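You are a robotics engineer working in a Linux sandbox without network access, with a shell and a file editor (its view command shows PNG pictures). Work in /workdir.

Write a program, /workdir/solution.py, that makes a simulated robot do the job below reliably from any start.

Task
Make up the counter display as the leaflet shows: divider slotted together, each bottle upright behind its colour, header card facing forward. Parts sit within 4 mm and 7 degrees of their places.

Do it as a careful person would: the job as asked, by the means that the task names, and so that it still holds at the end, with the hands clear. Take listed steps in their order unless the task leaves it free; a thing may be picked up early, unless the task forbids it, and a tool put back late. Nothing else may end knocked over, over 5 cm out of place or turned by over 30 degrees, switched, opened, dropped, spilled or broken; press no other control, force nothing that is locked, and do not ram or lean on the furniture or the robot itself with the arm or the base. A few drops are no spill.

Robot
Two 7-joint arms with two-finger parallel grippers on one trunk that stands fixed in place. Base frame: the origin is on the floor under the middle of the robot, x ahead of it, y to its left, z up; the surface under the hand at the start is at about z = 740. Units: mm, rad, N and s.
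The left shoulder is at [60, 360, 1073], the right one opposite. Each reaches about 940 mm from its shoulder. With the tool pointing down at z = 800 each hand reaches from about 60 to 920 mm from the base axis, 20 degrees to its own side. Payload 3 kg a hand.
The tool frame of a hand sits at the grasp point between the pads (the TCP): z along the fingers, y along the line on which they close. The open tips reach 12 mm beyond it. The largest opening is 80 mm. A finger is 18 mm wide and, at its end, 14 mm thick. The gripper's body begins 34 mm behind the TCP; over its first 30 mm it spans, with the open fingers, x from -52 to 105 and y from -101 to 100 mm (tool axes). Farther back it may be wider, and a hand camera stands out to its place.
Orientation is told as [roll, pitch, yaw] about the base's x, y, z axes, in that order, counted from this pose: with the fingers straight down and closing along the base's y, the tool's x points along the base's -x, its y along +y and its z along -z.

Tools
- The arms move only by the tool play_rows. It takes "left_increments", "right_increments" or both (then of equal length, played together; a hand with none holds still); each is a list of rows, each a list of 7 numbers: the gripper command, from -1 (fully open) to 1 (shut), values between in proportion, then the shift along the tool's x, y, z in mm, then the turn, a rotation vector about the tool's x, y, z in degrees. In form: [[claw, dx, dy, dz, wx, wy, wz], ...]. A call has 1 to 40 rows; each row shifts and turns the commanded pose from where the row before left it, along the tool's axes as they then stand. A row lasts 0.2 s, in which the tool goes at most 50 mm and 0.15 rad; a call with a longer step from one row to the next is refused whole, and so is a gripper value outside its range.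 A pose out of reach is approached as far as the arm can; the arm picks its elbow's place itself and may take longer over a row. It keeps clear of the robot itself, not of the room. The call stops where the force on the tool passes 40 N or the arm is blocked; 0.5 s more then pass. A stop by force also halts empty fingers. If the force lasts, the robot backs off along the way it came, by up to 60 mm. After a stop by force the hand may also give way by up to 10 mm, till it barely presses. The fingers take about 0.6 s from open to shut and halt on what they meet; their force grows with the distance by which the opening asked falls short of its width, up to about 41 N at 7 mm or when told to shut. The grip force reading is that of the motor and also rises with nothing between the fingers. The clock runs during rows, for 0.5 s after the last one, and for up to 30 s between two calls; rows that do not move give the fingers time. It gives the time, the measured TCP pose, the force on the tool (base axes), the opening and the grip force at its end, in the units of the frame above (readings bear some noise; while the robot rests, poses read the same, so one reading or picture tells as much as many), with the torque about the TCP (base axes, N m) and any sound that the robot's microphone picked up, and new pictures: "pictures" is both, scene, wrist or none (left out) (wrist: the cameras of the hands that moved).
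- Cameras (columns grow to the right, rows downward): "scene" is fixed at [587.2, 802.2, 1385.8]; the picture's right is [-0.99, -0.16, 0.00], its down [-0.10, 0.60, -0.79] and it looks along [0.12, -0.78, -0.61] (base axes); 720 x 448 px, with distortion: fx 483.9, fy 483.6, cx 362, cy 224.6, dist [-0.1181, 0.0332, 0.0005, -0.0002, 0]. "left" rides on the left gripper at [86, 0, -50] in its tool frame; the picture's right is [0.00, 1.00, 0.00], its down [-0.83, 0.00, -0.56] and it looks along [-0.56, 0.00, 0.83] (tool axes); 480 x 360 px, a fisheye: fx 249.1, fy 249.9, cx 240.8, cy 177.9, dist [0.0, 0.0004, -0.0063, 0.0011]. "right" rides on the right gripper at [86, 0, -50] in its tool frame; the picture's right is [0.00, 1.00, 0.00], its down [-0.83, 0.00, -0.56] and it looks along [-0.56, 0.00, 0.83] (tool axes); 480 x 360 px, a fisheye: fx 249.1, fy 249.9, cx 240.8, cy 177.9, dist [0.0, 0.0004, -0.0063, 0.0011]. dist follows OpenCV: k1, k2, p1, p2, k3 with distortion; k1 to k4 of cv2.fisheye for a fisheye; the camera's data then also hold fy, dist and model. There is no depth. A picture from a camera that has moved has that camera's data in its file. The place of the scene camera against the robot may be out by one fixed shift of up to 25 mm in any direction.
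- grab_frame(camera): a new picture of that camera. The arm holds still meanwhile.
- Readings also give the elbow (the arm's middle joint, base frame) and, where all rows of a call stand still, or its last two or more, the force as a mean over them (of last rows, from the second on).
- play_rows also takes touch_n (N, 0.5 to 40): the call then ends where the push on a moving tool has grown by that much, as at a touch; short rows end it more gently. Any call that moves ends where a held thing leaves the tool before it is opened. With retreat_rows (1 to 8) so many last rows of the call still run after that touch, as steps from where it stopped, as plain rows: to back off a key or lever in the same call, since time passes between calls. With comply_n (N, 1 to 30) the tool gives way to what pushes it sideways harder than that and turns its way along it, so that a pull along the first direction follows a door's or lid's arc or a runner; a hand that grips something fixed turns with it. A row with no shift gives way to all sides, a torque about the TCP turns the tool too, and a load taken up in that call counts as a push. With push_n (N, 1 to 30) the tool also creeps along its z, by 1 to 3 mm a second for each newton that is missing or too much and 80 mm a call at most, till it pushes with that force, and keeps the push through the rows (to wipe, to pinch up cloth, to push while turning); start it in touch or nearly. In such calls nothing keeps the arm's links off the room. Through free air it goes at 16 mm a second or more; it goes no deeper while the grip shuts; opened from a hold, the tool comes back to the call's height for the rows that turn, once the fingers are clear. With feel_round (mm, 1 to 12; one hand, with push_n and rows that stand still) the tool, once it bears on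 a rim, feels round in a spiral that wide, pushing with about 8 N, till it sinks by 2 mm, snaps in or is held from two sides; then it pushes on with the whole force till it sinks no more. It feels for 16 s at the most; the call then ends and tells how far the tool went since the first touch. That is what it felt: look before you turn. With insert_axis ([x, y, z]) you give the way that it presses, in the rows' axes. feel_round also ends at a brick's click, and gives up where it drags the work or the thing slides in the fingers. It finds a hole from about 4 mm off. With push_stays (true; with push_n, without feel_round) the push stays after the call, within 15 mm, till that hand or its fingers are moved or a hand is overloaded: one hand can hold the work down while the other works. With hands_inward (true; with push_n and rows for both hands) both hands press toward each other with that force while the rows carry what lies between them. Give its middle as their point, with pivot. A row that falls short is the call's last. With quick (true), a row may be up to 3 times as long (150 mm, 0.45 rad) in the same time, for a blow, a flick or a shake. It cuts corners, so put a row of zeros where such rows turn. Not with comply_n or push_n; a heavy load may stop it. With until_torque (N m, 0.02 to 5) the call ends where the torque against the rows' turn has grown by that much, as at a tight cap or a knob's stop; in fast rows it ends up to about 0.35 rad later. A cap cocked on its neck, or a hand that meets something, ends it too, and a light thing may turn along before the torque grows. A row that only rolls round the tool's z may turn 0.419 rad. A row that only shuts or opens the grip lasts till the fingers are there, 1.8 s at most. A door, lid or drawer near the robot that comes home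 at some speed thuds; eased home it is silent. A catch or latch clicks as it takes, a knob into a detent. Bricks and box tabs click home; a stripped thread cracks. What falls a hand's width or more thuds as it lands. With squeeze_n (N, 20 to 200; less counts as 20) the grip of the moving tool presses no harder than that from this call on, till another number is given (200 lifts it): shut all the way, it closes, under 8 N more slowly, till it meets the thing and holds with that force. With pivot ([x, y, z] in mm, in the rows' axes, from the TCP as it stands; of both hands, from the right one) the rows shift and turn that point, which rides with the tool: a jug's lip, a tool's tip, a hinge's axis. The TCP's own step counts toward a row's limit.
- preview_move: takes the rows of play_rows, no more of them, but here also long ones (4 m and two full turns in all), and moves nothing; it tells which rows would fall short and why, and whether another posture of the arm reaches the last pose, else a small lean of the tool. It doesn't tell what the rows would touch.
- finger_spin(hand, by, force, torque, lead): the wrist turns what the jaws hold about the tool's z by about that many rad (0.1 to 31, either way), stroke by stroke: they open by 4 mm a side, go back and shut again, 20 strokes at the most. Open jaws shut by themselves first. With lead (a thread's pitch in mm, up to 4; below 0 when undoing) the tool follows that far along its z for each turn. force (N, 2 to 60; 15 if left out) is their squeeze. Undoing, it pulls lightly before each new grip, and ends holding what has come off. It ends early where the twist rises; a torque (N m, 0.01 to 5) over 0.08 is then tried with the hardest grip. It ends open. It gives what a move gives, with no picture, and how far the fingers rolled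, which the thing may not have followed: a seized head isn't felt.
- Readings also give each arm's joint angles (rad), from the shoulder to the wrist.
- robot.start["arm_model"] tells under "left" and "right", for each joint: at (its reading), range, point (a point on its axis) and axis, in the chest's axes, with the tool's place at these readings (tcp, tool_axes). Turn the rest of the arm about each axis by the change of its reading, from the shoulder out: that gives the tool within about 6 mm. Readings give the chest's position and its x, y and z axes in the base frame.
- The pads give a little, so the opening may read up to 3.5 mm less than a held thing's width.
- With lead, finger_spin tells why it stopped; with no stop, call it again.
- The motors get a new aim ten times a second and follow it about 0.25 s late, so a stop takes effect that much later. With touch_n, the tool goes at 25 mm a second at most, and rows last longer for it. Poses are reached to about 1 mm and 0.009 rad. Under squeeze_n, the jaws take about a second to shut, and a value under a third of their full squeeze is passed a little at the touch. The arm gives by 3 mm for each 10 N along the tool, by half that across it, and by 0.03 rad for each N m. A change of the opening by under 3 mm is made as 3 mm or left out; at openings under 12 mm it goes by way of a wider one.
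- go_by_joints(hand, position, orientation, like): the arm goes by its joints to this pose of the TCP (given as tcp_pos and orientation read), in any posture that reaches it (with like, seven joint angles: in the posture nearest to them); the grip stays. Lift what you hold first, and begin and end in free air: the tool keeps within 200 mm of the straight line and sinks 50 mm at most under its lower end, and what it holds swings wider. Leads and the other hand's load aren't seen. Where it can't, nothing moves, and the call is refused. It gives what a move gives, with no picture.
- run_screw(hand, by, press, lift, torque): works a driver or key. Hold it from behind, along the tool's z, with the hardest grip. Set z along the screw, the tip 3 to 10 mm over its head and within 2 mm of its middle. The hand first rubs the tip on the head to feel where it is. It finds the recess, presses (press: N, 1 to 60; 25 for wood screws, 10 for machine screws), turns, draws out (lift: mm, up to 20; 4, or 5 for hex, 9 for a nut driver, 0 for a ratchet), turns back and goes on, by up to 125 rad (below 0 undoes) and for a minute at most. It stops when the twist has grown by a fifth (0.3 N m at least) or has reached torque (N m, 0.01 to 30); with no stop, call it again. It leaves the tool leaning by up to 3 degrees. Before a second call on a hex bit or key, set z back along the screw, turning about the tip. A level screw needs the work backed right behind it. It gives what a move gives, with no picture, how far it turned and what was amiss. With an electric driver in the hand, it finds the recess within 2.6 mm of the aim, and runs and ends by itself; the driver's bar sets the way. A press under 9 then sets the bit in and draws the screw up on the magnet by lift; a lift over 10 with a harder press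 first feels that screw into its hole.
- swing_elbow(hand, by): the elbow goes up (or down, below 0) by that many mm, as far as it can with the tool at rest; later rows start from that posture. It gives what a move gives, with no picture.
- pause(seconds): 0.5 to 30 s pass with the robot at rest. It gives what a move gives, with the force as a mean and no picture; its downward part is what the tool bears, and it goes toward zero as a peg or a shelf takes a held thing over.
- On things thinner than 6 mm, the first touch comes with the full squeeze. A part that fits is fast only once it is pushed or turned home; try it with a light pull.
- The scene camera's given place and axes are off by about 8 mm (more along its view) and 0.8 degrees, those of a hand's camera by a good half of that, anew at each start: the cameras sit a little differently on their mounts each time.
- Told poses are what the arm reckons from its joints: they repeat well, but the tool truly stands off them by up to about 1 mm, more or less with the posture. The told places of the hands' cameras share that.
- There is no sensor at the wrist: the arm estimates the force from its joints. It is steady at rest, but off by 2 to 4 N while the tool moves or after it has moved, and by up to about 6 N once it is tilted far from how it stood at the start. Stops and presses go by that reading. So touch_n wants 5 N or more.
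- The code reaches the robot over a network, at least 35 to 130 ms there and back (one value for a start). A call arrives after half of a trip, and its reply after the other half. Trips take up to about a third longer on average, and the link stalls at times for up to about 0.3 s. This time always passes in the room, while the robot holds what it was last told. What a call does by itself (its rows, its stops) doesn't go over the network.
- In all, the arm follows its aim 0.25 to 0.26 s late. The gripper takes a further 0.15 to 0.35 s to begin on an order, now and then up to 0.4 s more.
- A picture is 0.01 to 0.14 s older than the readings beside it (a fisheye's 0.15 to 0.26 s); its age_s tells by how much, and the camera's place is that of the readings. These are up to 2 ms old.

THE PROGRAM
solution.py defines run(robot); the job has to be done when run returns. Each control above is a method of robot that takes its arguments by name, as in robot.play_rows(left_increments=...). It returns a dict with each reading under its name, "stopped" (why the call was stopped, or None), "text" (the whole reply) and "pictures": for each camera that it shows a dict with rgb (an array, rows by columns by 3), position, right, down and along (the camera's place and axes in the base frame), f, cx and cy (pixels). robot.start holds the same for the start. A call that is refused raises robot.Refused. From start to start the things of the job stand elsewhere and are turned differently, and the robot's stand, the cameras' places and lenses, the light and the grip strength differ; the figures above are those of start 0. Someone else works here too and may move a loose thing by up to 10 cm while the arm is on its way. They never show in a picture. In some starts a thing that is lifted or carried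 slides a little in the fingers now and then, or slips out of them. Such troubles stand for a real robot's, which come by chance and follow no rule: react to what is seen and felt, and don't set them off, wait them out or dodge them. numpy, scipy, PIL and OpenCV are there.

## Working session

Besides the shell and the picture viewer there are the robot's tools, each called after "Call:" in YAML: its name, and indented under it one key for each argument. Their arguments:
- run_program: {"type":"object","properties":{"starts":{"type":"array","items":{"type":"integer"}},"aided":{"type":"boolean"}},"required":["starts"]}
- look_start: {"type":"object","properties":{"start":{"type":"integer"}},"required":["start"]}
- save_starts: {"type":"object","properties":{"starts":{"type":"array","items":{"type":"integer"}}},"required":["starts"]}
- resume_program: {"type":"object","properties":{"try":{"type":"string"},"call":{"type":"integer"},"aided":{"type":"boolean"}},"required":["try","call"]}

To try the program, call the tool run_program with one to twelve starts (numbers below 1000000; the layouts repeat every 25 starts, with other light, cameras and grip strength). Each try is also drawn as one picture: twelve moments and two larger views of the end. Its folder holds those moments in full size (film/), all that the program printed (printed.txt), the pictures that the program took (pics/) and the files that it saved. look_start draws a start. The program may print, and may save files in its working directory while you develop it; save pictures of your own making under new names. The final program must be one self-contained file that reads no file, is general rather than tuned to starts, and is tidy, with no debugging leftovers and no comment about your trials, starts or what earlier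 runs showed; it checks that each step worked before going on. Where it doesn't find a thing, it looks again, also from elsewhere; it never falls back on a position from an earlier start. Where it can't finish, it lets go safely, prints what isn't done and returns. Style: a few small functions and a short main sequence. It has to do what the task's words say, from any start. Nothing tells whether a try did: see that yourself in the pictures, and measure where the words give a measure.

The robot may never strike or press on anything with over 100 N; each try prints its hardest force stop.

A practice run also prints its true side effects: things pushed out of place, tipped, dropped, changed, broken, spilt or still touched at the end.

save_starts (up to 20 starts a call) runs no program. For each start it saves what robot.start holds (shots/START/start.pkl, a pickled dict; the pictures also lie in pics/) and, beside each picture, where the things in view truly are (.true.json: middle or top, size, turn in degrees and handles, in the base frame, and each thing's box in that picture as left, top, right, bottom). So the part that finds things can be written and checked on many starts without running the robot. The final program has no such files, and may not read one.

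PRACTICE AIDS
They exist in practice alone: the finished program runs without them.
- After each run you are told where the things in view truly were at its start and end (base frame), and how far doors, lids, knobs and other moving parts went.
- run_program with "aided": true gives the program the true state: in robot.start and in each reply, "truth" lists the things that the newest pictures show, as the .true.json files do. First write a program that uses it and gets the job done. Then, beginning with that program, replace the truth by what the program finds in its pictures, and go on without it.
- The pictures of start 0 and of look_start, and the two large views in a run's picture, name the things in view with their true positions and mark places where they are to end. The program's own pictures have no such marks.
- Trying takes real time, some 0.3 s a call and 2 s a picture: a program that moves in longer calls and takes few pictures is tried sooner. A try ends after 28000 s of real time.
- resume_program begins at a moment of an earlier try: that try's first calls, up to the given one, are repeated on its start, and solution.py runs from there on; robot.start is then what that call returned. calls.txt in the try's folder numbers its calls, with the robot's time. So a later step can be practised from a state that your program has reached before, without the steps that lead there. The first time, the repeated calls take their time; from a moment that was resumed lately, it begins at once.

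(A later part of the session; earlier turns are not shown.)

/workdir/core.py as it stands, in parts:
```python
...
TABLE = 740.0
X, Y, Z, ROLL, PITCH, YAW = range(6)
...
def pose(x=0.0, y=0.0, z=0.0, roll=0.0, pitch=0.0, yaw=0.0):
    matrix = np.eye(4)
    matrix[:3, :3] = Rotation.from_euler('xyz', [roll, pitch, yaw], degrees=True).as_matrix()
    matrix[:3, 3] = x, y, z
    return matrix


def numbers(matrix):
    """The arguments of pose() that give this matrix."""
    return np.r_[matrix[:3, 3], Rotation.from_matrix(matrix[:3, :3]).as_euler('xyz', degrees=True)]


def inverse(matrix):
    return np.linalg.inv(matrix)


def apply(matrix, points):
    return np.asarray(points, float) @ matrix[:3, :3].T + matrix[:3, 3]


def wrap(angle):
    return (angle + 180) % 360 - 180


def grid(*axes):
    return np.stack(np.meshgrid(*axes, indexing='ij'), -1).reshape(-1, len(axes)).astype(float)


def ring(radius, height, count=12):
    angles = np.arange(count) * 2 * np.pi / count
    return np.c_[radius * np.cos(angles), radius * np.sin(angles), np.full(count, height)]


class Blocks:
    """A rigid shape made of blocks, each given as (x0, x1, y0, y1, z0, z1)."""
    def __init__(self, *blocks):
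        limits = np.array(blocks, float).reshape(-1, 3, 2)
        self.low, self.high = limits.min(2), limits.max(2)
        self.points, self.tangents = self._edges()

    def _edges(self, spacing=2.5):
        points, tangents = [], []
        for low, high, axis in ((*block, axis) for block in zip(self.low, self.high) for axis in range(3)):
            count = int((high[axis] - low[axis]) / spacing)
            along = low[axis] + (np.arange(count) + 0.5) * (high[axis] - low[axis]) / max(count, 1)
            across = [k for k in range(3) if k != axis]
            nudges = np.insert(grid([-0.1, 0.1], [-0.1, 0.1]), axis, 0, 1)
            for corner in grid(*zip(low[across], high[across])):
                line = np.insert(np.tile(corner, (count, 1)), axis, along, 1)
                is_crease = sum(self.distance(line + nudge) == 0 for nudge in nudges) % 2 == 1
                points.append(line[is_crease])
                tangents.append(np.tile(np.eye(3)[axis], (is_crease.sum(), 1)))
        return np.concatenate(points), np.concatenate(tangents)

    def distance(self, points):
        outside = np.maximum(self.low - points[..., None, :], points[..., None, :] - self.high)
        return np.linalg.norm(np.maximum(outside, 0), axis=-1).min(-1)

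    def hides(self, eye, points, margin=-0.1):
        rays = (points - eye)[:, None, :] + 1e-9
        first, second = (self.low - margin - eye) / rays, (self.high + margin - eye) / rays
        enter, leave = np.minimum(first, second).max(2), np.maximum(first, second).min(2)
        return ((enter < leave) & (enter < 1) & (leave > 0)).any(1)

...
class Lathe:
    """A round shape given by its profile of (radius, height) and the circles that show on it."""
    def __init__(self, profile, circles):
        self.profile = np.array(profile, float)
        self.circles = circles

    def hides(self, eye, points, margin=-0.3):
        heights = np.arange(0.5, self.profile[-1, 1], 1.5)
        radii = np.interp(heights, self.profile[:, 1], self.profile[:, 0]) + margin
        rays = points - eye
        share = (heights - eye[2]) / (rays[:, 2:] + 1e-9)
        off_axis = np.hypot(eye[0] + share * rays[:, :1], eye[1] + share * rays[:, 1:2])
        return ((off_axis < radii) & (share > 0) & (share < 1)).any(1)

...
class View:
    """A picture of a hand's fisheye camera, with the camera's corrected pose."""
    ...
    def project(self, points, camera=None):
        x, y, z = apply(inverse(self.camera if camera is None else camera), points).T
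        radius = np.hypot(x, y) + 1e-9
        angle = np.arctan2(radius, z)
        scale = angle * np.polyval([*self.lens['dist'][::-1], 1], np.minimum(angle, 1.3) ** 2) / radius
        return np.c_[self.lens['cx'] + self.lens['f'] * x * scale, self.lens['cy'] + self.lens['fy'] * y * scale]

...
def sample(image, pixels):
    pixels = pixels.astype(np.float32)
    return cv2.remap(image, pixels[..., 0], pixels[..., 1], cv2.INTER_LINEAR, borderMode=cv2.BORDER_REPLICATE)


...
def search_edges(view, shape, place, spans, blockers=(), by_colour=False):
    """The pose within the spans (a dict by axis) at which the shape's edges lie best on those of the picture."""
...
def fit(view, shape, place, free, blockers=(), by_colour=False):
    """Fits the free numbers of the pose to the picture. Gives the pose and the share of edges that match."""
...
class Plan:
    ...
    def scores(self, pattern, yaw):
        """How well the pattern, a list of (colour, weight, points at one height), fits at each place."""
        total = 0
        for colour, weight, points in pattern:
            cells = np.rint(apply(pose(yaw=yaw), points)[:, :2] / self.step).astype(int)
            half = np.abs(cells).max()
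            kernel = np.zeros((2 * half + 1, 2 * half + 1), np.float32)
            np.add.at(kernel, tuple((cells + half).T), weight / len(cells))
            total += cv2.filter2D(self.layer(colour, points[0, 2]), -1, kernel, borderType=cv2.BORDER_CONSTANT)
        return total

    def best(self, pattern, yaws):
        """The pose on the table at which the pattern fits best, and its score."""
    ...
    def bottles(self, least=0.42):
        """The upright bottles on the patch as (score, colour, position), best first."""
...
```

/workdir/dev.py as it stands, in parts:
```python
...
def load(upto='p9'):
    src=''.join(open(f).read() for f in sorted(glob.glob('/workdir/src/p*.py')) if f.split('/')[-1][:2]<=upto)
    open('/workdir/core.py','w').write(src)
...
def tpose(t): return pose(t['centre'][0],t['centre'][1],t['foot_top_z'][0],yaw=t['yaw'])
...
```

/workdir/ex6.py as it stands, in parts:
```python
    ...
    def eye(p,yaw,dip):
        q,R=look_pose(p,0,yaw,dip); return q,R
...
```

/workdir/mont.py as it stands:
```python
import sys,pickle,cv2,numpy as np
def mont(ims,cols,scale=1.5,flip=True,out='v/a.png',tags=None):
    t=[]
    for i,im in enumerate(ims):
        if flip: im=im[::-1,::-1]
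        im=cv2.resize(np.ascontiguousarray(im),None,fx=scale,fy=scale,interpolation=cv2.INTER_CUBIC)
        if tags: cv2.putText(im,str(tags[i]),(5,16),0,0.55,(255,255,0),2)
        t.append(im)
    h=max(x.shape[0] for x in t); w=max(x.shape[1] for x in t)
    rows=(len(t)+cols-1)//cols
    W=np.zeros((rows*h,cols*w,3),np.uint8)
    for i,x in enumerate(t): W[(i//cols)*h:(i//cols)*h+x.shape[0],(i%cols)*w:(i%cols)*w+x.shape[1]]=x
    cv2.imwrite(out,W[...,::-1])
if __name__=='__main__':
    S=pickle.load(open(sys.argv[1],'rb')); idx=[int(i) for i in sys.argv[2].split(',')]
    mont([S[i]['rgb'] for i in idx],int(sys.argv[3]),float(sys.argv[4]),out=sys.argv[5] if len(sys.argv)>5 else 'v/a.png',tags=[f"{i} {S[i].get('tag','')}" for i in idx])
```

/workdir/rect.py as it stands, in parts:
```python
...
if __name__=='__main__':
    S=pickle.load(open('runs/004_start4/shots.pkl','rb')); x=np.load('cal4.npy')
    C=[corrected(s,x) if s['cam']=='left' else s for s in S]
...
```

```bash
cd /workdir; python3 - <<'E'
s=open('src/p1_geom.py').read()
s=s.replace("is_crease = sum(self.distance(line + nudge) == 0 for nudge in nudges) % 2 == 1","is_crease = sum(self.depth(line + nudge) > 0 for nudge in nudges) % 2 == 1")
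a=s.index("    def distance(");b=s.index("    def hides(")
s=s[:a]+'''    def depth(self, points):
        """How far each point lies inside the shape (below 0: outside)."""
        return np.minimum(points[..., None, :] - self.low, self.high - points[..., None, :]).min(-1).max(-1)

'''+s[b:]
s=s.replace('''        self.points, self.tangents = self._edges()
''','''        self.points, self.tangents = self._edges()
        self.half_length = self.high[:, 0].max()
''')
s=s.replace('''        self.circles = circles
''','''        self.circles = circles
        self.points = np.concatenate([ring(radius, height, 8) for radius, height in self.profile])
''')
open('src/p1_geom.py','w').write(s)

s=open('src/p3_vision.py').read()
s=s.replace('''        return total

''','''        margin = int(30 / self.step)
        return np.pad(total[margin:-margin, margin:-margin], margin)

''')
open('src/p3_vision.py','w').write(s)
E
cat > src/p2_shapes.py <<'E'
# ---------------------------------------------------------------- the things and the hand

BOX = Blocks((-92.5, 92.5, -50.5, 50.5, 0, 4), (-92.5, 92.5, -50.5, -47.5, 0, 50), (-92.5, 92.5, 40.5, 43.5, 0, 50),
             (-92.5, -89.5, -50.5, 50.5, 0, 50), (89.5, 92.5, -50.5, 50.5, 0, 50), (-89.5, 89.5, 47.5, 50.5, 0, 62))
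FLOOR, RIM, MIDLINE, PITCH_OF_CELLS, POCKET = 4.0, 50.0, -3.5, 45.3, 45.5
COLUMNS = PITCH_OF_CELLS * np.array([-1.5, -0.5, 0.5, 1.5])
ROWS = MIDLINE + 22.75, MIDLINE - 22.75

SLOTS = -110, -55, 0, 55, 110
STAND = Blocks((-30, 30, -130, 130, 0, 8),
               *((-30, 30, y + side * 1.8, y + side * 9.5, 8, 24) for y in SLOTS for side in (-1, 1)))
SHORT = Blocks((-43, 43, -1.5, 1.5, 29, 58), (-43, -2, -1.5, 1.5, 0, 58), (2, 43, -1.5, 1.5, 0, 58))
LONG = Blocks((-88.5, 88.5, -1.5, 1.5, 0, 29),
              *((x0, x1, -1.5, 1.5, 0, 58) for x0, x1 in ((-88.5, -47.3), (-43.3, -2), (2, 43.3), (47.3, 88.5))))
HEADER = Blocks((-88.5, 88.5, -1.5, 1.5, 0, 170))
BOTTLE = Lathe([(18, 0), (20, 3), (20, 71), (18.5, 77), (14.4, 81.5), (14.4, 97), (5.8, 97.1), (2.3, 116)],
               [(19.5, 2.5), (20.2, 20.7), (20.2, 56.7), (14.4, 97), (5.8, 97.2), (2.3, 116)])
COLOURS = 'pink', 'white', 'orange', 'blue'
BOTTLE_COLOURS = *COLOURS, 'purple'

# Where each part stands in the stand, where it belongs in the box, and where the hand holds it.
CARDS = {'short strip 1': SHORT, 'short strip 2': SHORT, 'short strip 3': SHORT, 'long strip': LONG, 'header': HEADER}
PLACES = {'long strip': pose(0, MIDLINE, FLOOR), 'header': pose(0, POCKET, FLOOR),
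          'short strip 1': pose(0, MIDLINE, FLOOR, yaw=90),
          'short strip 2': pose(-PITCH_OF_CELLS, MIDLINE, FLOOR, yaw=90),
          'short strip 3': pose(PITCH_OF_CELLS, MIDLINE, FLOOR, yaw=90)}
GRIPS = {SHORT: pose(21, 0, 47), LONG: pose(56, 0, 47), HEADER: pose(-40, 0, 155), BOTTLE: pose(0, 0, 93.5)}

# The header stands too close behind the long strip for the hand. Slid aside, it rests with one corner on the table.
HEADER_ASIDE = pose(-30, SLOTS[4], 8, pitch=-3.3) @ pose(-50)

# The room that a hand needs on its way down, and the room that the box needs while it is slid.
HAND_ROOM = Blocks((-32, 32, -112, 112, 31, 400), (-44, 44, -112, 112, 42, 400), (0, 63, -34, 34, 42, 400),
                   (-116, 0, -31, 31, 30, 400), (-19, 19, -48, 48, -14, 400))
BOX_ROOM = Blocks((-104, 104, -62, 62, -200, 400))


def hand_in_view(gap):
    """What a hand's own camera sees of it at this opening: the palm and the fingers."""
    half = gap / 2
    fingers = [(-width, width, side * half, side * (half + thick), low, high) for side in (-1, 1)
               for width, thick, low, high in ((10, 16, -12, 8), (11, 22, 8, 16), (12, 30, 16, 34))]
    return Blocks((-20, 20, -101, 101, 34, 105), *fingers)


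def border(half_length, half_width, height):
    return np.r_[grid(np.arange(-half_length, half_length + 1, 8), [-half_width, half_width], [height]),
                 grid([-half_length, half_length], np.arange(-half_width, half_width + 1, 8), [height])]


# Colour patterns: (colour, weight, points at one height). The box's yellow counts as orange.
BOX_PATTERN = [*(('orange', 0.5, grid(np.arange(-84, 85, 8), np.arange(-42, 43, 7), [z])) for z in (5, 45)),
               *(('orange', -0.5, border(104, 62, z)) for z in (5, 45))]
STAND_PATTERN = [('brown', 0.5, grid(np.arange(-24, 25, 8), np.arange(-124, 101, 8), [5])),
                 ('brown', -0.5, border(42, 142, 5)),
                 ('brown', 0.2, grid(np.arange(-36, 37, 8), SLOTS[:3], [55])),
                 ('brown', 0.15, grid(np.arange(-80, 81, 8), SLOTS[3:4], [55])),
                 ('orange', 0.15, grid(np.arange(-80, 81, 8), SLOTS[4:], [75]))]


def bottle_pattern(colour):
    return [(colour, 0.5, ring(13, 66)), (colour, 0.4, ring(9, 88)), ('white', 0.1, ring(2, 104)),
            (colour, -0.6, ring(30, 66, 24)), (colour, -0.6, ring(24, 104, 24))]


E
cat > src/p4_arm.py <<'E'
# ---------------------------------------------------------------- moving

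class Unfinished(Exception):
    """A step that could not be done."""


class Arm:
    """One arm with its gripper, its camera and what it holds."""

    def __init__(self, robot, side):
        self.robot, self.side = robot, side
        self.outward = 1 if side == 'left' else -1
        self.shoulder = np.array([60, 360 * self.outward, 1073])
        self.mount = np.eye(4)
        self.claw = -1.0
        self.load = self.in_hand = None
        self.read(robot.start)
        self.aim = self.pose

    def read(self, reply):
        self.pose = pose(*reply[self.side + '_tcp_pos'], *np.degrees(reply[self.side + '_orientation']))
        self.gap = reply[self.side + '_finger_gap']

    def bearing(self, hands):
        return np.degrees(np.arctan2(hands[..., 1, 3] - self.shoulder[1], hands[..., 0, 3] - self.shoulder[0]))

    def twist(self, hands):
        """How far the wrist is turned from the middle of its range at these hand poses."""
        yaw = np.degrees(np.arctan2(-hands[..., 0, 1], hands[..., 1, 1]))
        return wrap(yaw - self.bearing(hands) + 45 * self.outward)

    def strain(self, hands):
        """How far these hand poses lie beyond the arm's comfortable reach and twist (0 where they don't)."""
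        to_shoulder = self.shoulder - hands[..., :3, 3] - 207 * hands[..., :3, 2]
        axial = (to_shoulder * hands[..., :3, 2]).sum(-1)
        radial = np.sqrt((to_shoulder ** 2).sum(-1) - axial ** 2)
        return np.maximum(np.hypot(axial, radial - 88) - 700, 0) + np.maximum(np.abs(self.twist(hands)) - 155, 0)

    def within_reach(self, hand):
        """The nearest pose to this one that the arm takes comfortably."""
        hand = hand.copy()
        for _ in range(150):
            twist = self.twist(hand)
            hand[:3, :3] = pose(yaw=np.clip(twist, -154, 154) - twist)[:3, :3] @ hand[:3, :3]
            if self.strain(hand) == 0:
                break
            hand[:2, 3] += (self.shoulder[:2] - hand[:2, 3]) * 0.004
        return hand

    def way(self, start, end, step):
        """Poses from start to end, with the wrist turning the way round that its range allows."""
        first, last = (np.r_[numbers(hand)[:5], self.twist(hand) + self.bearing(hand) - 45 * self.outward]
                       for hand in (start, end))
        count = max(np.linalg.norm((last - first)[:3]) / step, np.abs(last - first)[3:].sum() / min(8, step / 2), 1)
        return [pose(*each) for each in np.linspace(first, last, int(np.ceil(count)) + 1)[1:]]

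    def move(self, *targets, step=40, **options):
        """Moves through the targets in straight lines. Tells whether it got there without a stop."""
        path = [self.aim]
        for target in targets:
            path += self.way(path[-1], target, step)
        for first in range(0, len(path) - 1, 40):
            piece, rows = path[first:first + 41], []
            for before, after in zip(piece, piece[1:]):
                change = inverse(before) @ after
                turn = Rotation.from_matrix(change[:3, :3]).as_rotvec(degrees=True)
                rows.append([self.claw, *(np.r_[change[:3, 3], turn] * (-1, 1, -1, -1, 1, -1)).tolist()])
            reply = self.robot.play_rows(**{self.side + '_increments': rows}, **options)
            self.read(reply)
            error = numbers(inverse(piece[-1]) @ self.pose)
            astray = bool(reply['stopped']) or np.abs(error * (1, 1, 1, 3, 3, 3)).max() > 3.5
            self.aim = self.pose if astray else piece[-1] @ pose(*0.25 * error)
            log(' ', self.side[0], numbers(piece[-1]), 'e', error, 'g', self.gap, 'F', reply[self.side + '_ft_force'], reply['stopped'] or ('ASTRAY' if astray else ''))  #D
            if astray:
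                return False
        return True

    def go(self, *targets, step=40):
        """A move through free air, which has to arrive."""
        if not any(self.move(*targets[-1 if attempt else 0:], step=step) for attempt in range(2)):
            raise Unfinished(f'the {self.side} arm is held up')

    def open(self, gap):
        self.claw = 1 - gap / 40
        self.move(self.aim)

    def rise(self, height, step=40):
        if self.aim[2, 3] < height - 2:
            self.go(self.within_reach(pose(z=height - self.aim[2, 3]) @ self.aim), step=step)

    def travel(self, target):
        """Goes up, over everything on the table, and down to the target."""
        height = {None: 960, BOTTLE: 970, HEADER: 1035}.get(self.load, 990)
        step = 40 if self.load is None else 30
        self.rise(height, step)
        above = self.within_reach(pose(z=max(height - target[2, 3], 0)) @ target)
        self.go(above, step=step)
        if not np.allclose(above, target, atol=0.5):
            self.go(target, step=step)

    def park(self):
        self.travel(pose(400, 500 * self.outward, 1060))

    def look(self):
        self.robot.pause(seconds=0.5)
        picture = self.robot.grab_frame(camera=self.side)['pictures'][self.side]
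        return View(picture, self.mount, [(hand_in_view(self.gap), self.pose)])

    def holding(self, place):
        """The hand pose at which the load has this pose."""
        return place @ inverse(self.in_hand)


E
cat > src/p5_plan.py <<'E'
# ---------------------------------------------------------------- what is where

class Scene:
    """What is known of the table."""

    def __init__(self):
        self.box = self.stand = self.stand_home = self.labels = None
        self.racked = {name: pose(0, y, 8) for name, y in zip(CARDS, SLOTS)}
        self.placed = {}
        self.bottles = []

    def in_stand(self, but=None):
        return [(CARDS[name], self.stand @ place) for name, place in self.racked.items() if name != but]

    def in_box(self, but=None):
        return [(CARDS.get(name, BOTTLE), self.box @ place) for name, place in self.placed.items() if name != but]

    def loose(self, but=None):
        return [(BOTTLE, bottle.place) for bottle in self.bottles if bottle is not but]


class Bottle:
    def __init__(self, colour, position):
        self.colour, self.place = colour, pose(*position, TABLE)


def cloud(things):
    """Points that stand for these (shape, pose) pairs as obstacles."""
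    return np.concatenate([np.empty((0, 3)), *(apply(place, shape.points[::1 if shape is BOTTLE else 5])
                                               for shape, place in things)])


def crowding(room, places, obstacles):
    """How deep the obstacle points reach into the room at each of these poses."""
    centres = places[..., :2, 3].reshape(-1, 2)
    near = obstacles[((obstacles[:, :2] > centres.min(0) - 190) & (obstacles[:, :2] < centres.max(0) + 190)).all(1)]
    local = (near - places[..., None, :3, 3]) @ places[..., :3, :3]
    return room.depth(local).max(-1, initial=0)


def trouble(arm, hands, obstacles, lift=0):
    """0 for hand poses that the arm reaches, also that much higher, without touching anything."""
    hands = np.asarray(hands)
    low_enough = obstacles[obstacles[:, 2] > hands[..., 2, 3].min() - 45]
    return np.maximum(arm.strain(hands), arm.strain(pose(z=lift) @ hands)) + crowding(HAND_ROOM, hands, low_enough)


def card_places(name):
    """The poses in the box that will do for this card."""
    return [PLACES[name]] if name == 'header' else [PLACES[name], PLACES[name] @ pose(yaw=180)]


def cell_places(row, column):
    """The poses of a bottle in a cell that put the fingers between its neighbours, the camera in front first."""
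    return [pose(COLUMNS[column], ROWS[row], FLOOR, yaw=yaw) for yaw in (45, 135, -45, -135)]


def jobs_at_box(scene, left, right):
    """For each arm, the hand poses in the box's frame that it still needs, as groups of equally good choices."""
    cards = [[place @ GRIPS[CARDS[name]] for place in (card_places(name) * 2)[:2]] for name in scene.racked]
    cells = [[place @ GRIPS[BOTTLE] for place in cell_places(row, column)[:2]] for row in (0, 1) for column in (0, 3)]
    return (left, np.array(cards), 120), (right, np.array(cells), 130)


def between(start, end, count=7):
    first, last = numbers(start), numbers(end)
    last[YAW] = first[YAW] + wrap(last[YAW] - first[YAW])
    return np.array([pose(*each) for each in np.linspace(first, last, count)])


WALL_GRIPS = [pose(x, y, z, yaw=yaw + turn) for turn in (0, 180) for x, y, z, yaw in (
    *((x, -49, 47, 0) for x in COLUMNS[[1, 2, 0, 3]]), *((x, y, 47, 90) for x in (-91, 91) for y in ROWS),
    *((x, 49, 63, 0) for x in COLUMNS))]


def box_drag(arms, start, end, obstacles):
    """An arm and a grip on a wall by which the box can be slid from start to end, or None."""
    way = between(start, end)
    squeezed = crowding(BOX_ROOM, way, obstacles)
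    if squeezed.max() > squeezed[0] + 1:
        return None
    for grip, arm in itertools.product(WALL_GRIPS, arms):
        hands = way @ grip
        if np.ptp(arm.twist(hands)) < 180 and arm.strain(hands).max() == 0 and trouble(arm, hands, obstacles, 130).max() == 0:
            return arm, grip
    return None


def plan_box(scene, left, right, obstacles):
    """The least move of the box after which both arms have reach and room to fill it: (pose, arm, grip) or None."""
    needs = jobs_at_box(scene, left, right)
    x, y, _, _, _, yaw = numbers(scene.box)
    corners = BOX.points[::20]
    feet = cloud([(BOX, scene.box), (STAND, scene.stand_home), *scene.loose()])
    moves = grid(np.arange(-260, 21, 10), np.arange(-200, 201, 10), np.arange(-90, 91, 15))
    best, least = None, np.inf
    for effort, (dx, dy, turn) in sorted((np.hypot(dx, dy) + 0.8 * abs(turn), (dx, dy, turn)) for dx, dy, turn in moves):
        if effort / 40 >= least:
            break
        if max(np.hypot(x + dx - arm.shoulder[0], y + dy - arm.shoulder[1]) for arm in (left, right)) > 800 and effort:
            continue
        box = pose(x + dx, y + dy, TABLE, yaw=yaw + turn)
        cost = effort / 40 + sum(arm.strain(box @ hands).min(1).max() for arm, hands, _ in needs if len(hands))
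        if cost < least:
            cost = effort / 40 + sum(trouble(arm, box @ hands, obstacles, lift).min(1).max()
                                     for arm, hands, lift in needs if len(hands))
            cost += max(feet[:, 0].min() - 40 - apply(box, corners)[:, 0].min(), 0)
        if cost < least:
            drag = box_drag((left, right), scene.box, box, obstacles) if effort else ()
            if drag is not None:
                best, least = (box, *drag) if effort else None, cost
                log('plan', dx, dy, turn, round(cost - effort / 40, 1))  #D
    return best


def plan_stand(scene, left):
    """Where the stand has to be, drawn along its length, for the left arm to reach all that is in it."""
    grips = np.array([place @ GRIPS[HEADER] for place in (pose(0, SLOTS[4], 8), HEADER_ASIDE)])
    for pull in range(0, 200, 10):
        stand = scene.stand @ pose(y=-pull)
        if left.strain(pose(z=120) @ stand @ grips).max() == 0:
            break
    return stand


def bottle_grip(arm, place, obstacles):
    """The best hand pose for a bottle that stands here: upright if in reach, else leaning toward the robot."""
    options = []
    for lean in range(0, 60, 5):
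        height = 81.5 + 12 * np.cos(np.radians(lean)) + 9 * np.sin(np.radians(lean))
        for turn in (0, 30, -30, 60, -60, 90, -90) if lean == 0 else (180, 165, 195, 150, 210):
            options.append(pose(*place[:2, 3], TABLE + height, pitch=lean, yaw=arm.bearing(place) + turn))
    return options[trouble(arm, options, obstacles, 50).argmin()]


E
cat >> dev.py <<'E'
import core
core.log=lambda *a:None
import json
def layout(s):
    T={}
    for c in ['scene','left','right']:
        for t in json.load(open(f'shots/{s}/pics/000_{c}.true.json'))['things']: T[(t['name'],tuple(t['centre']))]=t
    sc=Scene()
    for t in T.values():
        if 'box' in t['name']: sc.box=tpose(t)
        if 'long' in t['name']: sc.stand=sc.stand_home=pose(*t['centre'][:2],740,yaw=t['yaw'])@pose(y=-55)
        if 'bottle' in t['name']: sc.bottles.append(Bottle(t['name'].split()[0],t['centre'][:2]))
    class R: start=pickle.load(open(f'shots/{s}/start.pkl','rb'))
    return sc,Arm(R,'left'),Arm(R,'right')
E
cat > t_a.py <<'E'
from dev import *
for s in range(25):
    sc,L,R=layout(s); t0=time.time(); last=[]
    core.log=lambda *a:last.append(a)
    st=plan_stand(sc,L); pull=np.linalg.norm(st[:2,3]-sc.stand[:2,3])
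    obs=cloud([*sc.loose(),*sc.in_stand(),(STAND,sc.stand),(STAND,st),(HEADER,st@HEADER_ASIDE),(HEADER,st@pose(0,110,8)),*[(CARDS[n],st@p) for n,p in sc.racked.items()]])
    p=plan_box(sc,L,R,obs)
    leans=[]
    for b in sorted(sc.bottles,key=lambda b:np.linalg.norm(b.place[:3,3]-R.shoulder)):
        if b.colour=='purple': continue
        o=cloud(sc.loose(b)); g=bottle_grip(R,b.place,o); tr=trouble(R,[g],o,50)[0]; sc.bottles.remove(b)
        if numbers(g)[4]>1 or tr: leans.append(f'{numbers(g)[4]:.0f}'+(f'!{tr:.0f}' if tr else ''))
    print(s,'pull',round(pull),*last[-1][1:],p and (p[1].side,*numbers(p[2])[[0,1,5]].round().tolist()),'leans',*leans,'t',round(time.time()-t0,1))
E
python3 t_a.py
```

```text
0 pull 0 -150.0 -30.0 -30.0 0.0 ('left', -91.0, 19.0, 90.0) leans 10 20 30 t 1.1
1 pull 0 -150.0 -30.0 0.0 0.0 ('left', -68.0, -49.0, 0.0) leans 5 15 t 1.7
2 pull 50 -90.0 80.0 0.0 0.0 ('left', -68.0, 49.0, 0.0) leans t 0.4
3 pull 0 0.0 -10.0 30.0 0.0 ('right', -23.0, -49.0, 0.0) leans t 0.2
4 pull 0 0.0 0.0 0.0 0.0 None leans t 0.1
5 pull 20 -90.0 70.0 0.0 0.0 ('right', -23.0, -49.0, 0.0) leans 30 t 0.3
6 pull 10 -70.0 -70.0 -60.0 0.0 ('left', 91.0, 19.0, 90.0) leans 20 25 30 t 1.6
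7 pull 0 -130.0 -70.0 -30.0 0.0 ('left', 91.0, 19.0, 90.0) leans 10 t 0.6
8 pull 0 0.0 0.0 0.0 0.0 None leans t 0.1
9 pull 190 -90.0 -30.0 -45.0 28.2 ('left', 91.0, 19.0, 90.0) leans 5 10 55!6 t 10.8
10 pull 50 0.0 0.0 0.0 0.0 None leans 5 30 t 0.1
11 pull 0 -20.0 0.0 -30.0 0.0 ('left', -23.0, -49.0, 0.0) leans 10 t 0.3
12 pull 0 -30.0 0.0 0.0 0.0 ('left', -23.0, -49.0, 0.0) leans t 0.1
13 pull 130 -100.0 0.0 0.0 0.0 ('left', -23.0, -49.0, 0.0) leans t 2.2
14 pull 50 0.0 0.0 0.0 0.0 None leans t 0.1
15 pull 20 0.0 0.0 0.0 0.0 None leans t 0.1
16 pull 100 0.0 0.0 0.0 0.0 None leans 10 t 0.1
17 pull 20 -10.0 10.0 0.0 0.0 ('left', -23.0, -49.0, 0.0) leans 5 t 0.1
18 pull 60 -90.0 -20.0 0.0 0.0 ('left', -91.0, 19.0, 90.0) leans 5 30 40 t 0.5
19 pull 0 -120.0 60.0 0.0 0.0 ('right', 23.0, 49.0, 0.0) leans t 1.5
20 pull 0 -30.0 20.0 0.0 0.0 ('left', -23.0, -49.0, 0.0) leans t 0.1
21 pull 40 0.0 0.0 0.0 0.0 None leans t 0.1
22 pull 0 -40.0 -10.0 45.0 0.0 ('left', -91.0, 19.0, 90.0) leans t 0.6
23 pull 10 -10.0 0.0 15.0 0.0 ('left', -23.0, -49.0, 0.0) leans 5 10 t 0.1
24 pull 10 -80.0 40.0 0.0 0.0 ('left', -23.0, -49.0, 0.0) leans t 0.6
```

```bash
cd /workdir; cat > t_a.py <<'E'
from dev import *
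sc,L,R=layout(9)
for k in range(3):
    last=[]; core.log=lambda *a:last.append(a)
    st=plan_stand(sc,L)
    obs=cloud([*sc.loose(),*sc.in_stand(),(STAND,sc.stand),(STAND,st),(HEADER,st@HEADER_ASIDE),(HEADER,st@pose(0,110,8)),*[(CARDS[n],st@p) for n,p in sc.racked.items()]])
    p=plan_box(sc,L,R,obs); print(last[-1],[trouble(a,p[0]@h,obs,l).min(1).round() for a,h,l in jobs_at_box(sc,L,R)])
    b=min(sc.bottles,key=lambda b:np.linalg.norm(b.place[:2,3]-p[0][:2,3])); sc.bottles.remove(b); print(b.colour)
S=pickle.load(open('runs/004_start4/shots.pkl','rb')); x=np.load('cal4.npy'); M=pose(*x[:3],*np.degrees(x[3:]))
v=View(S[17],np.eye(4),[]); ims=[]
for i in (11,17,18,19,9):
    v=View(S[i],M if i<17 else np.eye(4),[]); G=pose(605,-41,740,yaw=46); P=search_edges(v,BOX,G,{X:12,Y:12,YAW:3},by_colour=True); P,q=fit(v,BOX,P,range(6),by_colour=True)
    pts=grid(np.arange(-100,100,.25),[-50.5],np.arange(55,-5,-.25)); im=sample(v.rgb,v.project(apply(P,pts)).reshape(800,240,2)).transpose(1,0,2).astype(np.uint8).copy()
    for z in range(0,51,10): cv2.putText(im,str(z),(0,int((55-z)*4)+4),0,0.4,(255,0,0))
    for u in COLUMNS: cv2.line(im,(int((u+100)*4),0),(int((u+100)*4),20),(255,0,0))
    if i in(17,18): ims.append(im)
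mont(ims,2,1,False,'v/a.png')
E
python3 t_a.py
```

```text
('plan', np.float64(-90.0), np.float64(-30.0), np.float64(-45.0), np.float64(28.2)) [array([ 0.,  4.,  0., 11.,  3.]), array([ 0.,  0., 17., 13.])]
blue
('plan', np.float64(-120.0), np.float64(-70.0), np.float64(90.0), np.float64(0.0)) [array([0., 0., 0., 0., 0.]), array([0., 0., 0., 0.])]
orange
('plan', np.float64(-80.0), np.float64(-90.0), np.float64(-45.0), np.float64(0.0)) [array([0., 0., 0., 0., 0.]), array([0., 0., 0., 0.])]
white
```

View /workdir/v/a.png

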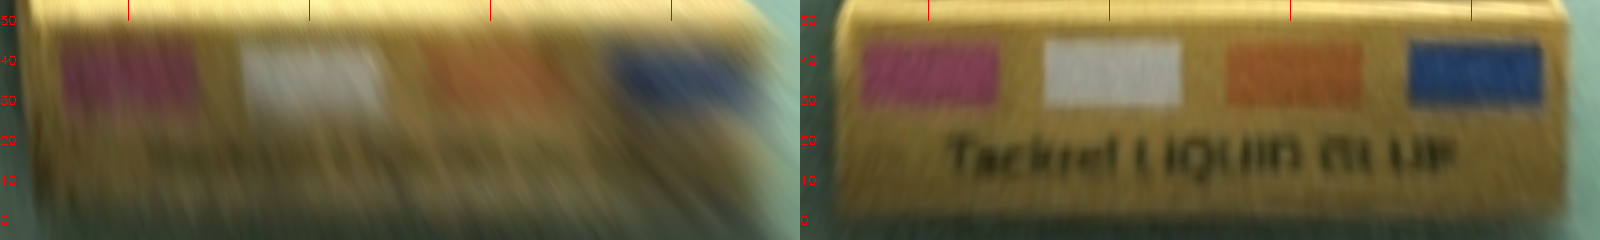

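```bash
cd /workdir; ls; ls src; cat src/p1_geom.py src/p2_shapes.py
```

```text
ba0.py
cal10.pkl
cal4.npy
core.py
dev.py
ex1.py
ex2.py
ex3.py
ex4.py
ex5.py
ex6.py
lib0.py
lib1.py
mont.py
pics
rect.py
runs
shots
solution.py
src
start0
summ.py
t_a.py
v
p1_geom.py
p2_shapes.py
p3_vision.py
p4_arm.py
p5_plan.py
"""Makes up the counter display: divider, bottles behind their colours, header card.

Lengths are in mm and angles in degrees. Poses are 4 x 4 matrices. A hand's frame sits at its TCP
with z up along the wrist, y along the closing line and the camera on its -x side. A thing's frame
sits at the middle of its underside, with x along its length and its front toward -y.
"""
import itertools

import cv2
import numpy as np
from scipy.ndimage import uniform_filter1d
from scipy.optimize import least_squares
from scipy.spatial.transform import Rotation

TABLE = 740.0
X, Y, Z, ROLL, PITCH, YAW = range(6)
ON_TABLE = (X, Y, YAW)


# ---------------------------------------------------------------- geometry

def pose(x=0.0, y=0.0, z=0.0, roll=0.0, pitch=0.0, yaw=0.0):
    matrix = np.eye(4)
    matrix[:3, :3] = Rotation.from_euler('xyz', [roll, pitch, yaw], degrees=True).as_matrix()
    matrix[:3, 3] = x, y, z
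    return matrix


def numbers(matrix):
    """The arguments of pose() that give this matrix."""
    return np.r_[matrix[:3, 3], Rotation.from_matrix(matrix[:3, :3]).as_euler('xyz', degrees=True)]


def inverse(matrix):
    return np.linalg.inv(matrix)


def apply(matrix, points):
    return np.asarray(points, float) @ matrix[:3, :3].T + matrix[:3, 3]


def wrap(angle):
    return (angle + 180) % 360 - 180


def grid(*axes):
    return np.stack(np.meshgrid(*axes, indexing='ij'), -1).reshape(-1, len(axes)).astype(float)


def ring(radius, height, count=12):
    angles = np.arange(count) * 2 * np.pi / count
    return np.c_[radius * np.cos(angles), radius * np.sin(angles), np.full(count, height)]


class Blocks:
    """A rigid shape made of blocks, each given as (x0, x1, y0, y1, z0, z1)."""

    def __init__(self, *blocks):
        limits = np.array(blocks, float).reshape(-1, 3, 2)
        self.low, self.high = limits.min(2), limits.max(2)
        self.points, self.tangents = self._edges()
        self.half_length = self.high[:, 0].max()

    def _edges(self, spacing=2.5):
        points, tangents = [], []
        for low, high, axis in ((*block, axis) for block in zip(self.low, self.high) for axis in range(3)):
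            count = int((high[axis] - low[axis]) / spacing)
            along = low[axis] + (np.arange(count) + 0.5) * (high[axis] - low[axis]) / max(count, 1)
            across = [k for k in range(3) if k != axis]
            nudges = np.insert(grid([-0.1, 0.1], [-0.1, 0.1]), axis, 0, 1)
            for corner in grid(*zip(low[across], high[across])):
                line = np.insert(np.tile(corner, (count, 1)), axis, along, 1)
                is_crease = sum(self.depth(line + nudge) > 0 for nudge in nudges) % 2 == 1
                points.append(line[is_crease])
                tangents.append(np.tile(np.eye(3)[axis], (is_crease.sum(), 1)))
        return np.concatenate(points), np.concatenate(tangents)

    def depth(self, points):
        """How far each point lies inside the shape (below 0: outside)."""
        return np.minimum(points[..., None, :] - self.low, self.high - points[..., None, :]).min(-1).max(-1)

    def hides(self, eye, points, margin=-0.1):
        rays = (points - eye)[:, None, :] + 1e-9
        first, second = (self.low - margin - eye) / rays, (self.high + margin - eye) / rays
        enter, leave = np.minimum(first, second).max(2), np.maximum(first, second).min(2)
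        return ((enter < leave) & (enter < 1) & (leave > 0)).any(1)

    def outline(self, eye):
        seen = ~self.hides(eye, self.points)
        return self.points[seen], self.tangents[seen]


class Lathe:
    """A round shape given by its profile of (radius, height) and the circles that show on it."""

    def __init__(self, profile, circles):
        self.profile = np.array(profile, float)
        self.circles = circles
        self.points = np.concatenate([ring(radius, height, 8) for radius, height in self.profile])

    def hides(self, eye, points, margin=-0.3):
        heights = np.arange(0.5, self.profile[-1, 1], 1.5)
        radii = np.interp(heights, self.profile[:, 1], self.profile[:, 0]) + margin
        rays = points - eye
        share = (heights - eye[2]) / (rays[:, 2:] + 1e-9)
        off_axis = np.hypot(eye[0] + share * rays[:, :1], eye[1] + share * rays[:, 1:2])
        return ((off_axis < radii) & (share > 0) & (share < 1)).any(1)

    def outline(self, eye):
        points, tangents = [], []
        bearing, distance = np.arctan2(eye[1], eye[0]), np.hypot(eye[0], eye[1])
        for (r0, z0), (r1, z1) in zip(self.profile, self.profile[1:]):
            share = np.arange(1, z1 - z0 - 0.5, 1.5)[:, None] / max(z1 - z0, 1)
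            cosine = (r0 + (r1 - r0) / max(z1 - z0, 1) * (eye[2] - z0)) / distance
            for side in (-1, 1) if abs(cosine) < 1 else ():
                angle = bearing + side * np.arccos(cosine)
                foot, top = (np.array([r * np.cos(angle), r * np.sin(angle), z]) for r, z in ((r0, z0), (r1, z1)))
                points.append(foot + share * (top - foot))
                tangents.append(np.tile((top - foot) / np.linalg.norm(top - foot), (len(share), 1)))
        for radius, height in self.circles:
            circle = ring(radius, height, int(4 * radius))
            points.append(circle)
            tangents.append(np.cross([0, 0, 1 / radius], circle))
        points, tangents = np.concatenate(points), np.concatenate(tangents)
        seen = ~self.hides(eye, points)
        return points[seen], tangents[seen]


# ---------------------------------------------------------------- the things and the hand

BOX = Blocks((-92.5, 92.5, -50.5, 50.5, 0, 4), (-92.5, 92.5, -50.5, -47.5, 0, 50), (-92.5, 92.5, 40.5, 43.5, 0, 50),
             (-92.5, -89.5, -50.5, 50.5, 0, 50), (89.5, 92.5, -50.5, 50.5, 0, 50), (-89.5, 89.5, 47.5, 50.5, 0, 62))
FLOOR, RIM, MIDLINE, PITCH_OF_CELLS, POCKET = 4.0, 50.0, -3.5, 45.3, 45.5
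COLUMNS = PITCH_OF_CELLS * np.array([-1.5, -0.5, 0.5, 1.5])
ROWS = MIDLINE + 22.75, MIDLINE - 22.75

SLOTS = -110, -55, 0, 55, 110
STAND = Blocks((-30, 30, -130, 130, 0, 8),
               *((-30, 30, y + side * 1.8, y + side * 9.5, 8, 24) for y in SLOTS for side in (-1, 1)))
SHORT = Blocks((-43, 43, -1.5, 1.5, 29, 58), (-43, -2, -1.5, 1.5, 0, 58), (2, 43, -1.5, 1.5, 0, 58))
LONG = Blocks((-88.5, 88.5, -1.5, 1.5, 0, 29),
              *((x0, x1, -1.5, 1.5, 0, 58) for x0, x1 in ((-88.5, -47.3), (-43.3, -2), (2, 43.3), (47.3, 88.5))))
HEADER = Blocks((-88.5, 88.5, -1.5, 1.5, 0, 170))
BOTTLE = Lathe([(18, 0), (20, 3), (20, 71), (18.5, 77), (14.4, 81.5), (14.4, 97), (5.8, 97.1), (2.3, 116)],
               [(19.5, 2.5), (20.2, 20.7), (20.2, 56.7), (14.4, 97), (5.8, 97.2), (2.3, 116)])
COLOURS = 'pink', 'white', 'orange', 'blue'
BOTTLE_COLOURS = *COLOURS, 'purple'

# Where each part stands in the stand, where it belongs in the box, and where the hand holds it.
CARDS = {'short strip 1': SHORT, 'short strip 2': SHORT, 'short strip 3': SHORT, 'long strip': LONG, 'header': HEADER}
PLACES = {'long strip': pose(0, MIDLINE, FLOOR), 'header': pose(0, POCKET, FLOOR),
          'short strip 1': pose(0, MIDLINE, FLOOR, yaw=90),
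          'short strip 2': pose(-PITCH_OF_CELLS, MIDLINE, FLOOR, yaw=90),
          'short strip 3': pose(PITCH_OF_CELLS, MIDLINE, FLOOR, yaw=90)}
GRIPS = {SHORT: pose(21, 0, 47), LONG: pose(56, 0, 47), HEADER: pose(-40, 0, 155), BOTTLE: pose(0, 0, 93.5)}

# The header stands too close behind the long strip for the hand. Slid aside, it rests with one corner on the table.
HEADER_ASIDE = pose(-30, SLOTS[4], 8, pitch=-3.3) @ pose(-50)

# The room that a hand needs on its way down, and the room that the box needs while it is slid.
HAND_ROOM = Blocks((-32, 32, -112, 112, 31, 400), (-44, 44, -112, 112, 42, 400), (0, 63, -34, 34, 42, 400),
                   (-116, 0, -31, 31, 30, 400), (-19, 19, -48, 48, -14, 400))
BOX_ROOM = Blocks((-104, 104, -62, 62, -200, 400))


def hand_in_view(gap):
    """What a hand's own camera sees of it at this opening: the palm and the fingers."""
    half = gap / 2
    fingers = [(-width, width, side * half, side * (half + thick), low, high) for side in (-1, 1)
               for width, thick, low, high in ((10, 16, -12, 8), (11, 22, 8, 16), (12, 30, 16, 34))]
    return Blocks((-20, 20, -101, 101, 34, 105), *fingers)


def border(half_length, half_width, height):
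    return np.r_[grid(np.arange(-half_length, half_length + 1, 8), [-half_width, half_width], [height]),
                 grid([-half_length, half_length], np.arange(-half_width, half_width + 1, 8), [height])]


# Colour patterns: (colour, weight, points at one height). The box's yellow counts as orange.
BOX_PATTERN = [*(('orange', 0.5, grid(np.arange(-84, 85, 8), np.arange(-42, 43, 7), [z])) for z in (5, 45)),
               *(('orange', -0.5, border(104, 62, z)) for z in (5, 45))]
STAND_PATTERN = [('brown', 0.5, grid(np.arange(-24, 25, 8), np.arange(-124, 101, 8), [5])),
                 ('brown', -0.5, border(42, 142, 5)),
                 ('brown', 0.2, grid(np.arange(-36, 37, 8), SLOTS[:3], [55])),
                 ('brown', 0.15, grid(np.arange(-80, 81, 8), SLOTS[3:4], [55])),
                 ('orange', 0.15, grid(np.arange(-80, 81, 8), SLOTS[4:], [75]))]


def bottle_pattern(colour):
    return [(colour, 0.5, ring(13, 66)), (colour, 0.4, ring(9, 88)), ('white', 0.1, ring(2, 104)),
            (colour, -0.6, ring(30, 66, 24)), (colour, -0.6, ring(24, 104, 24))]
```

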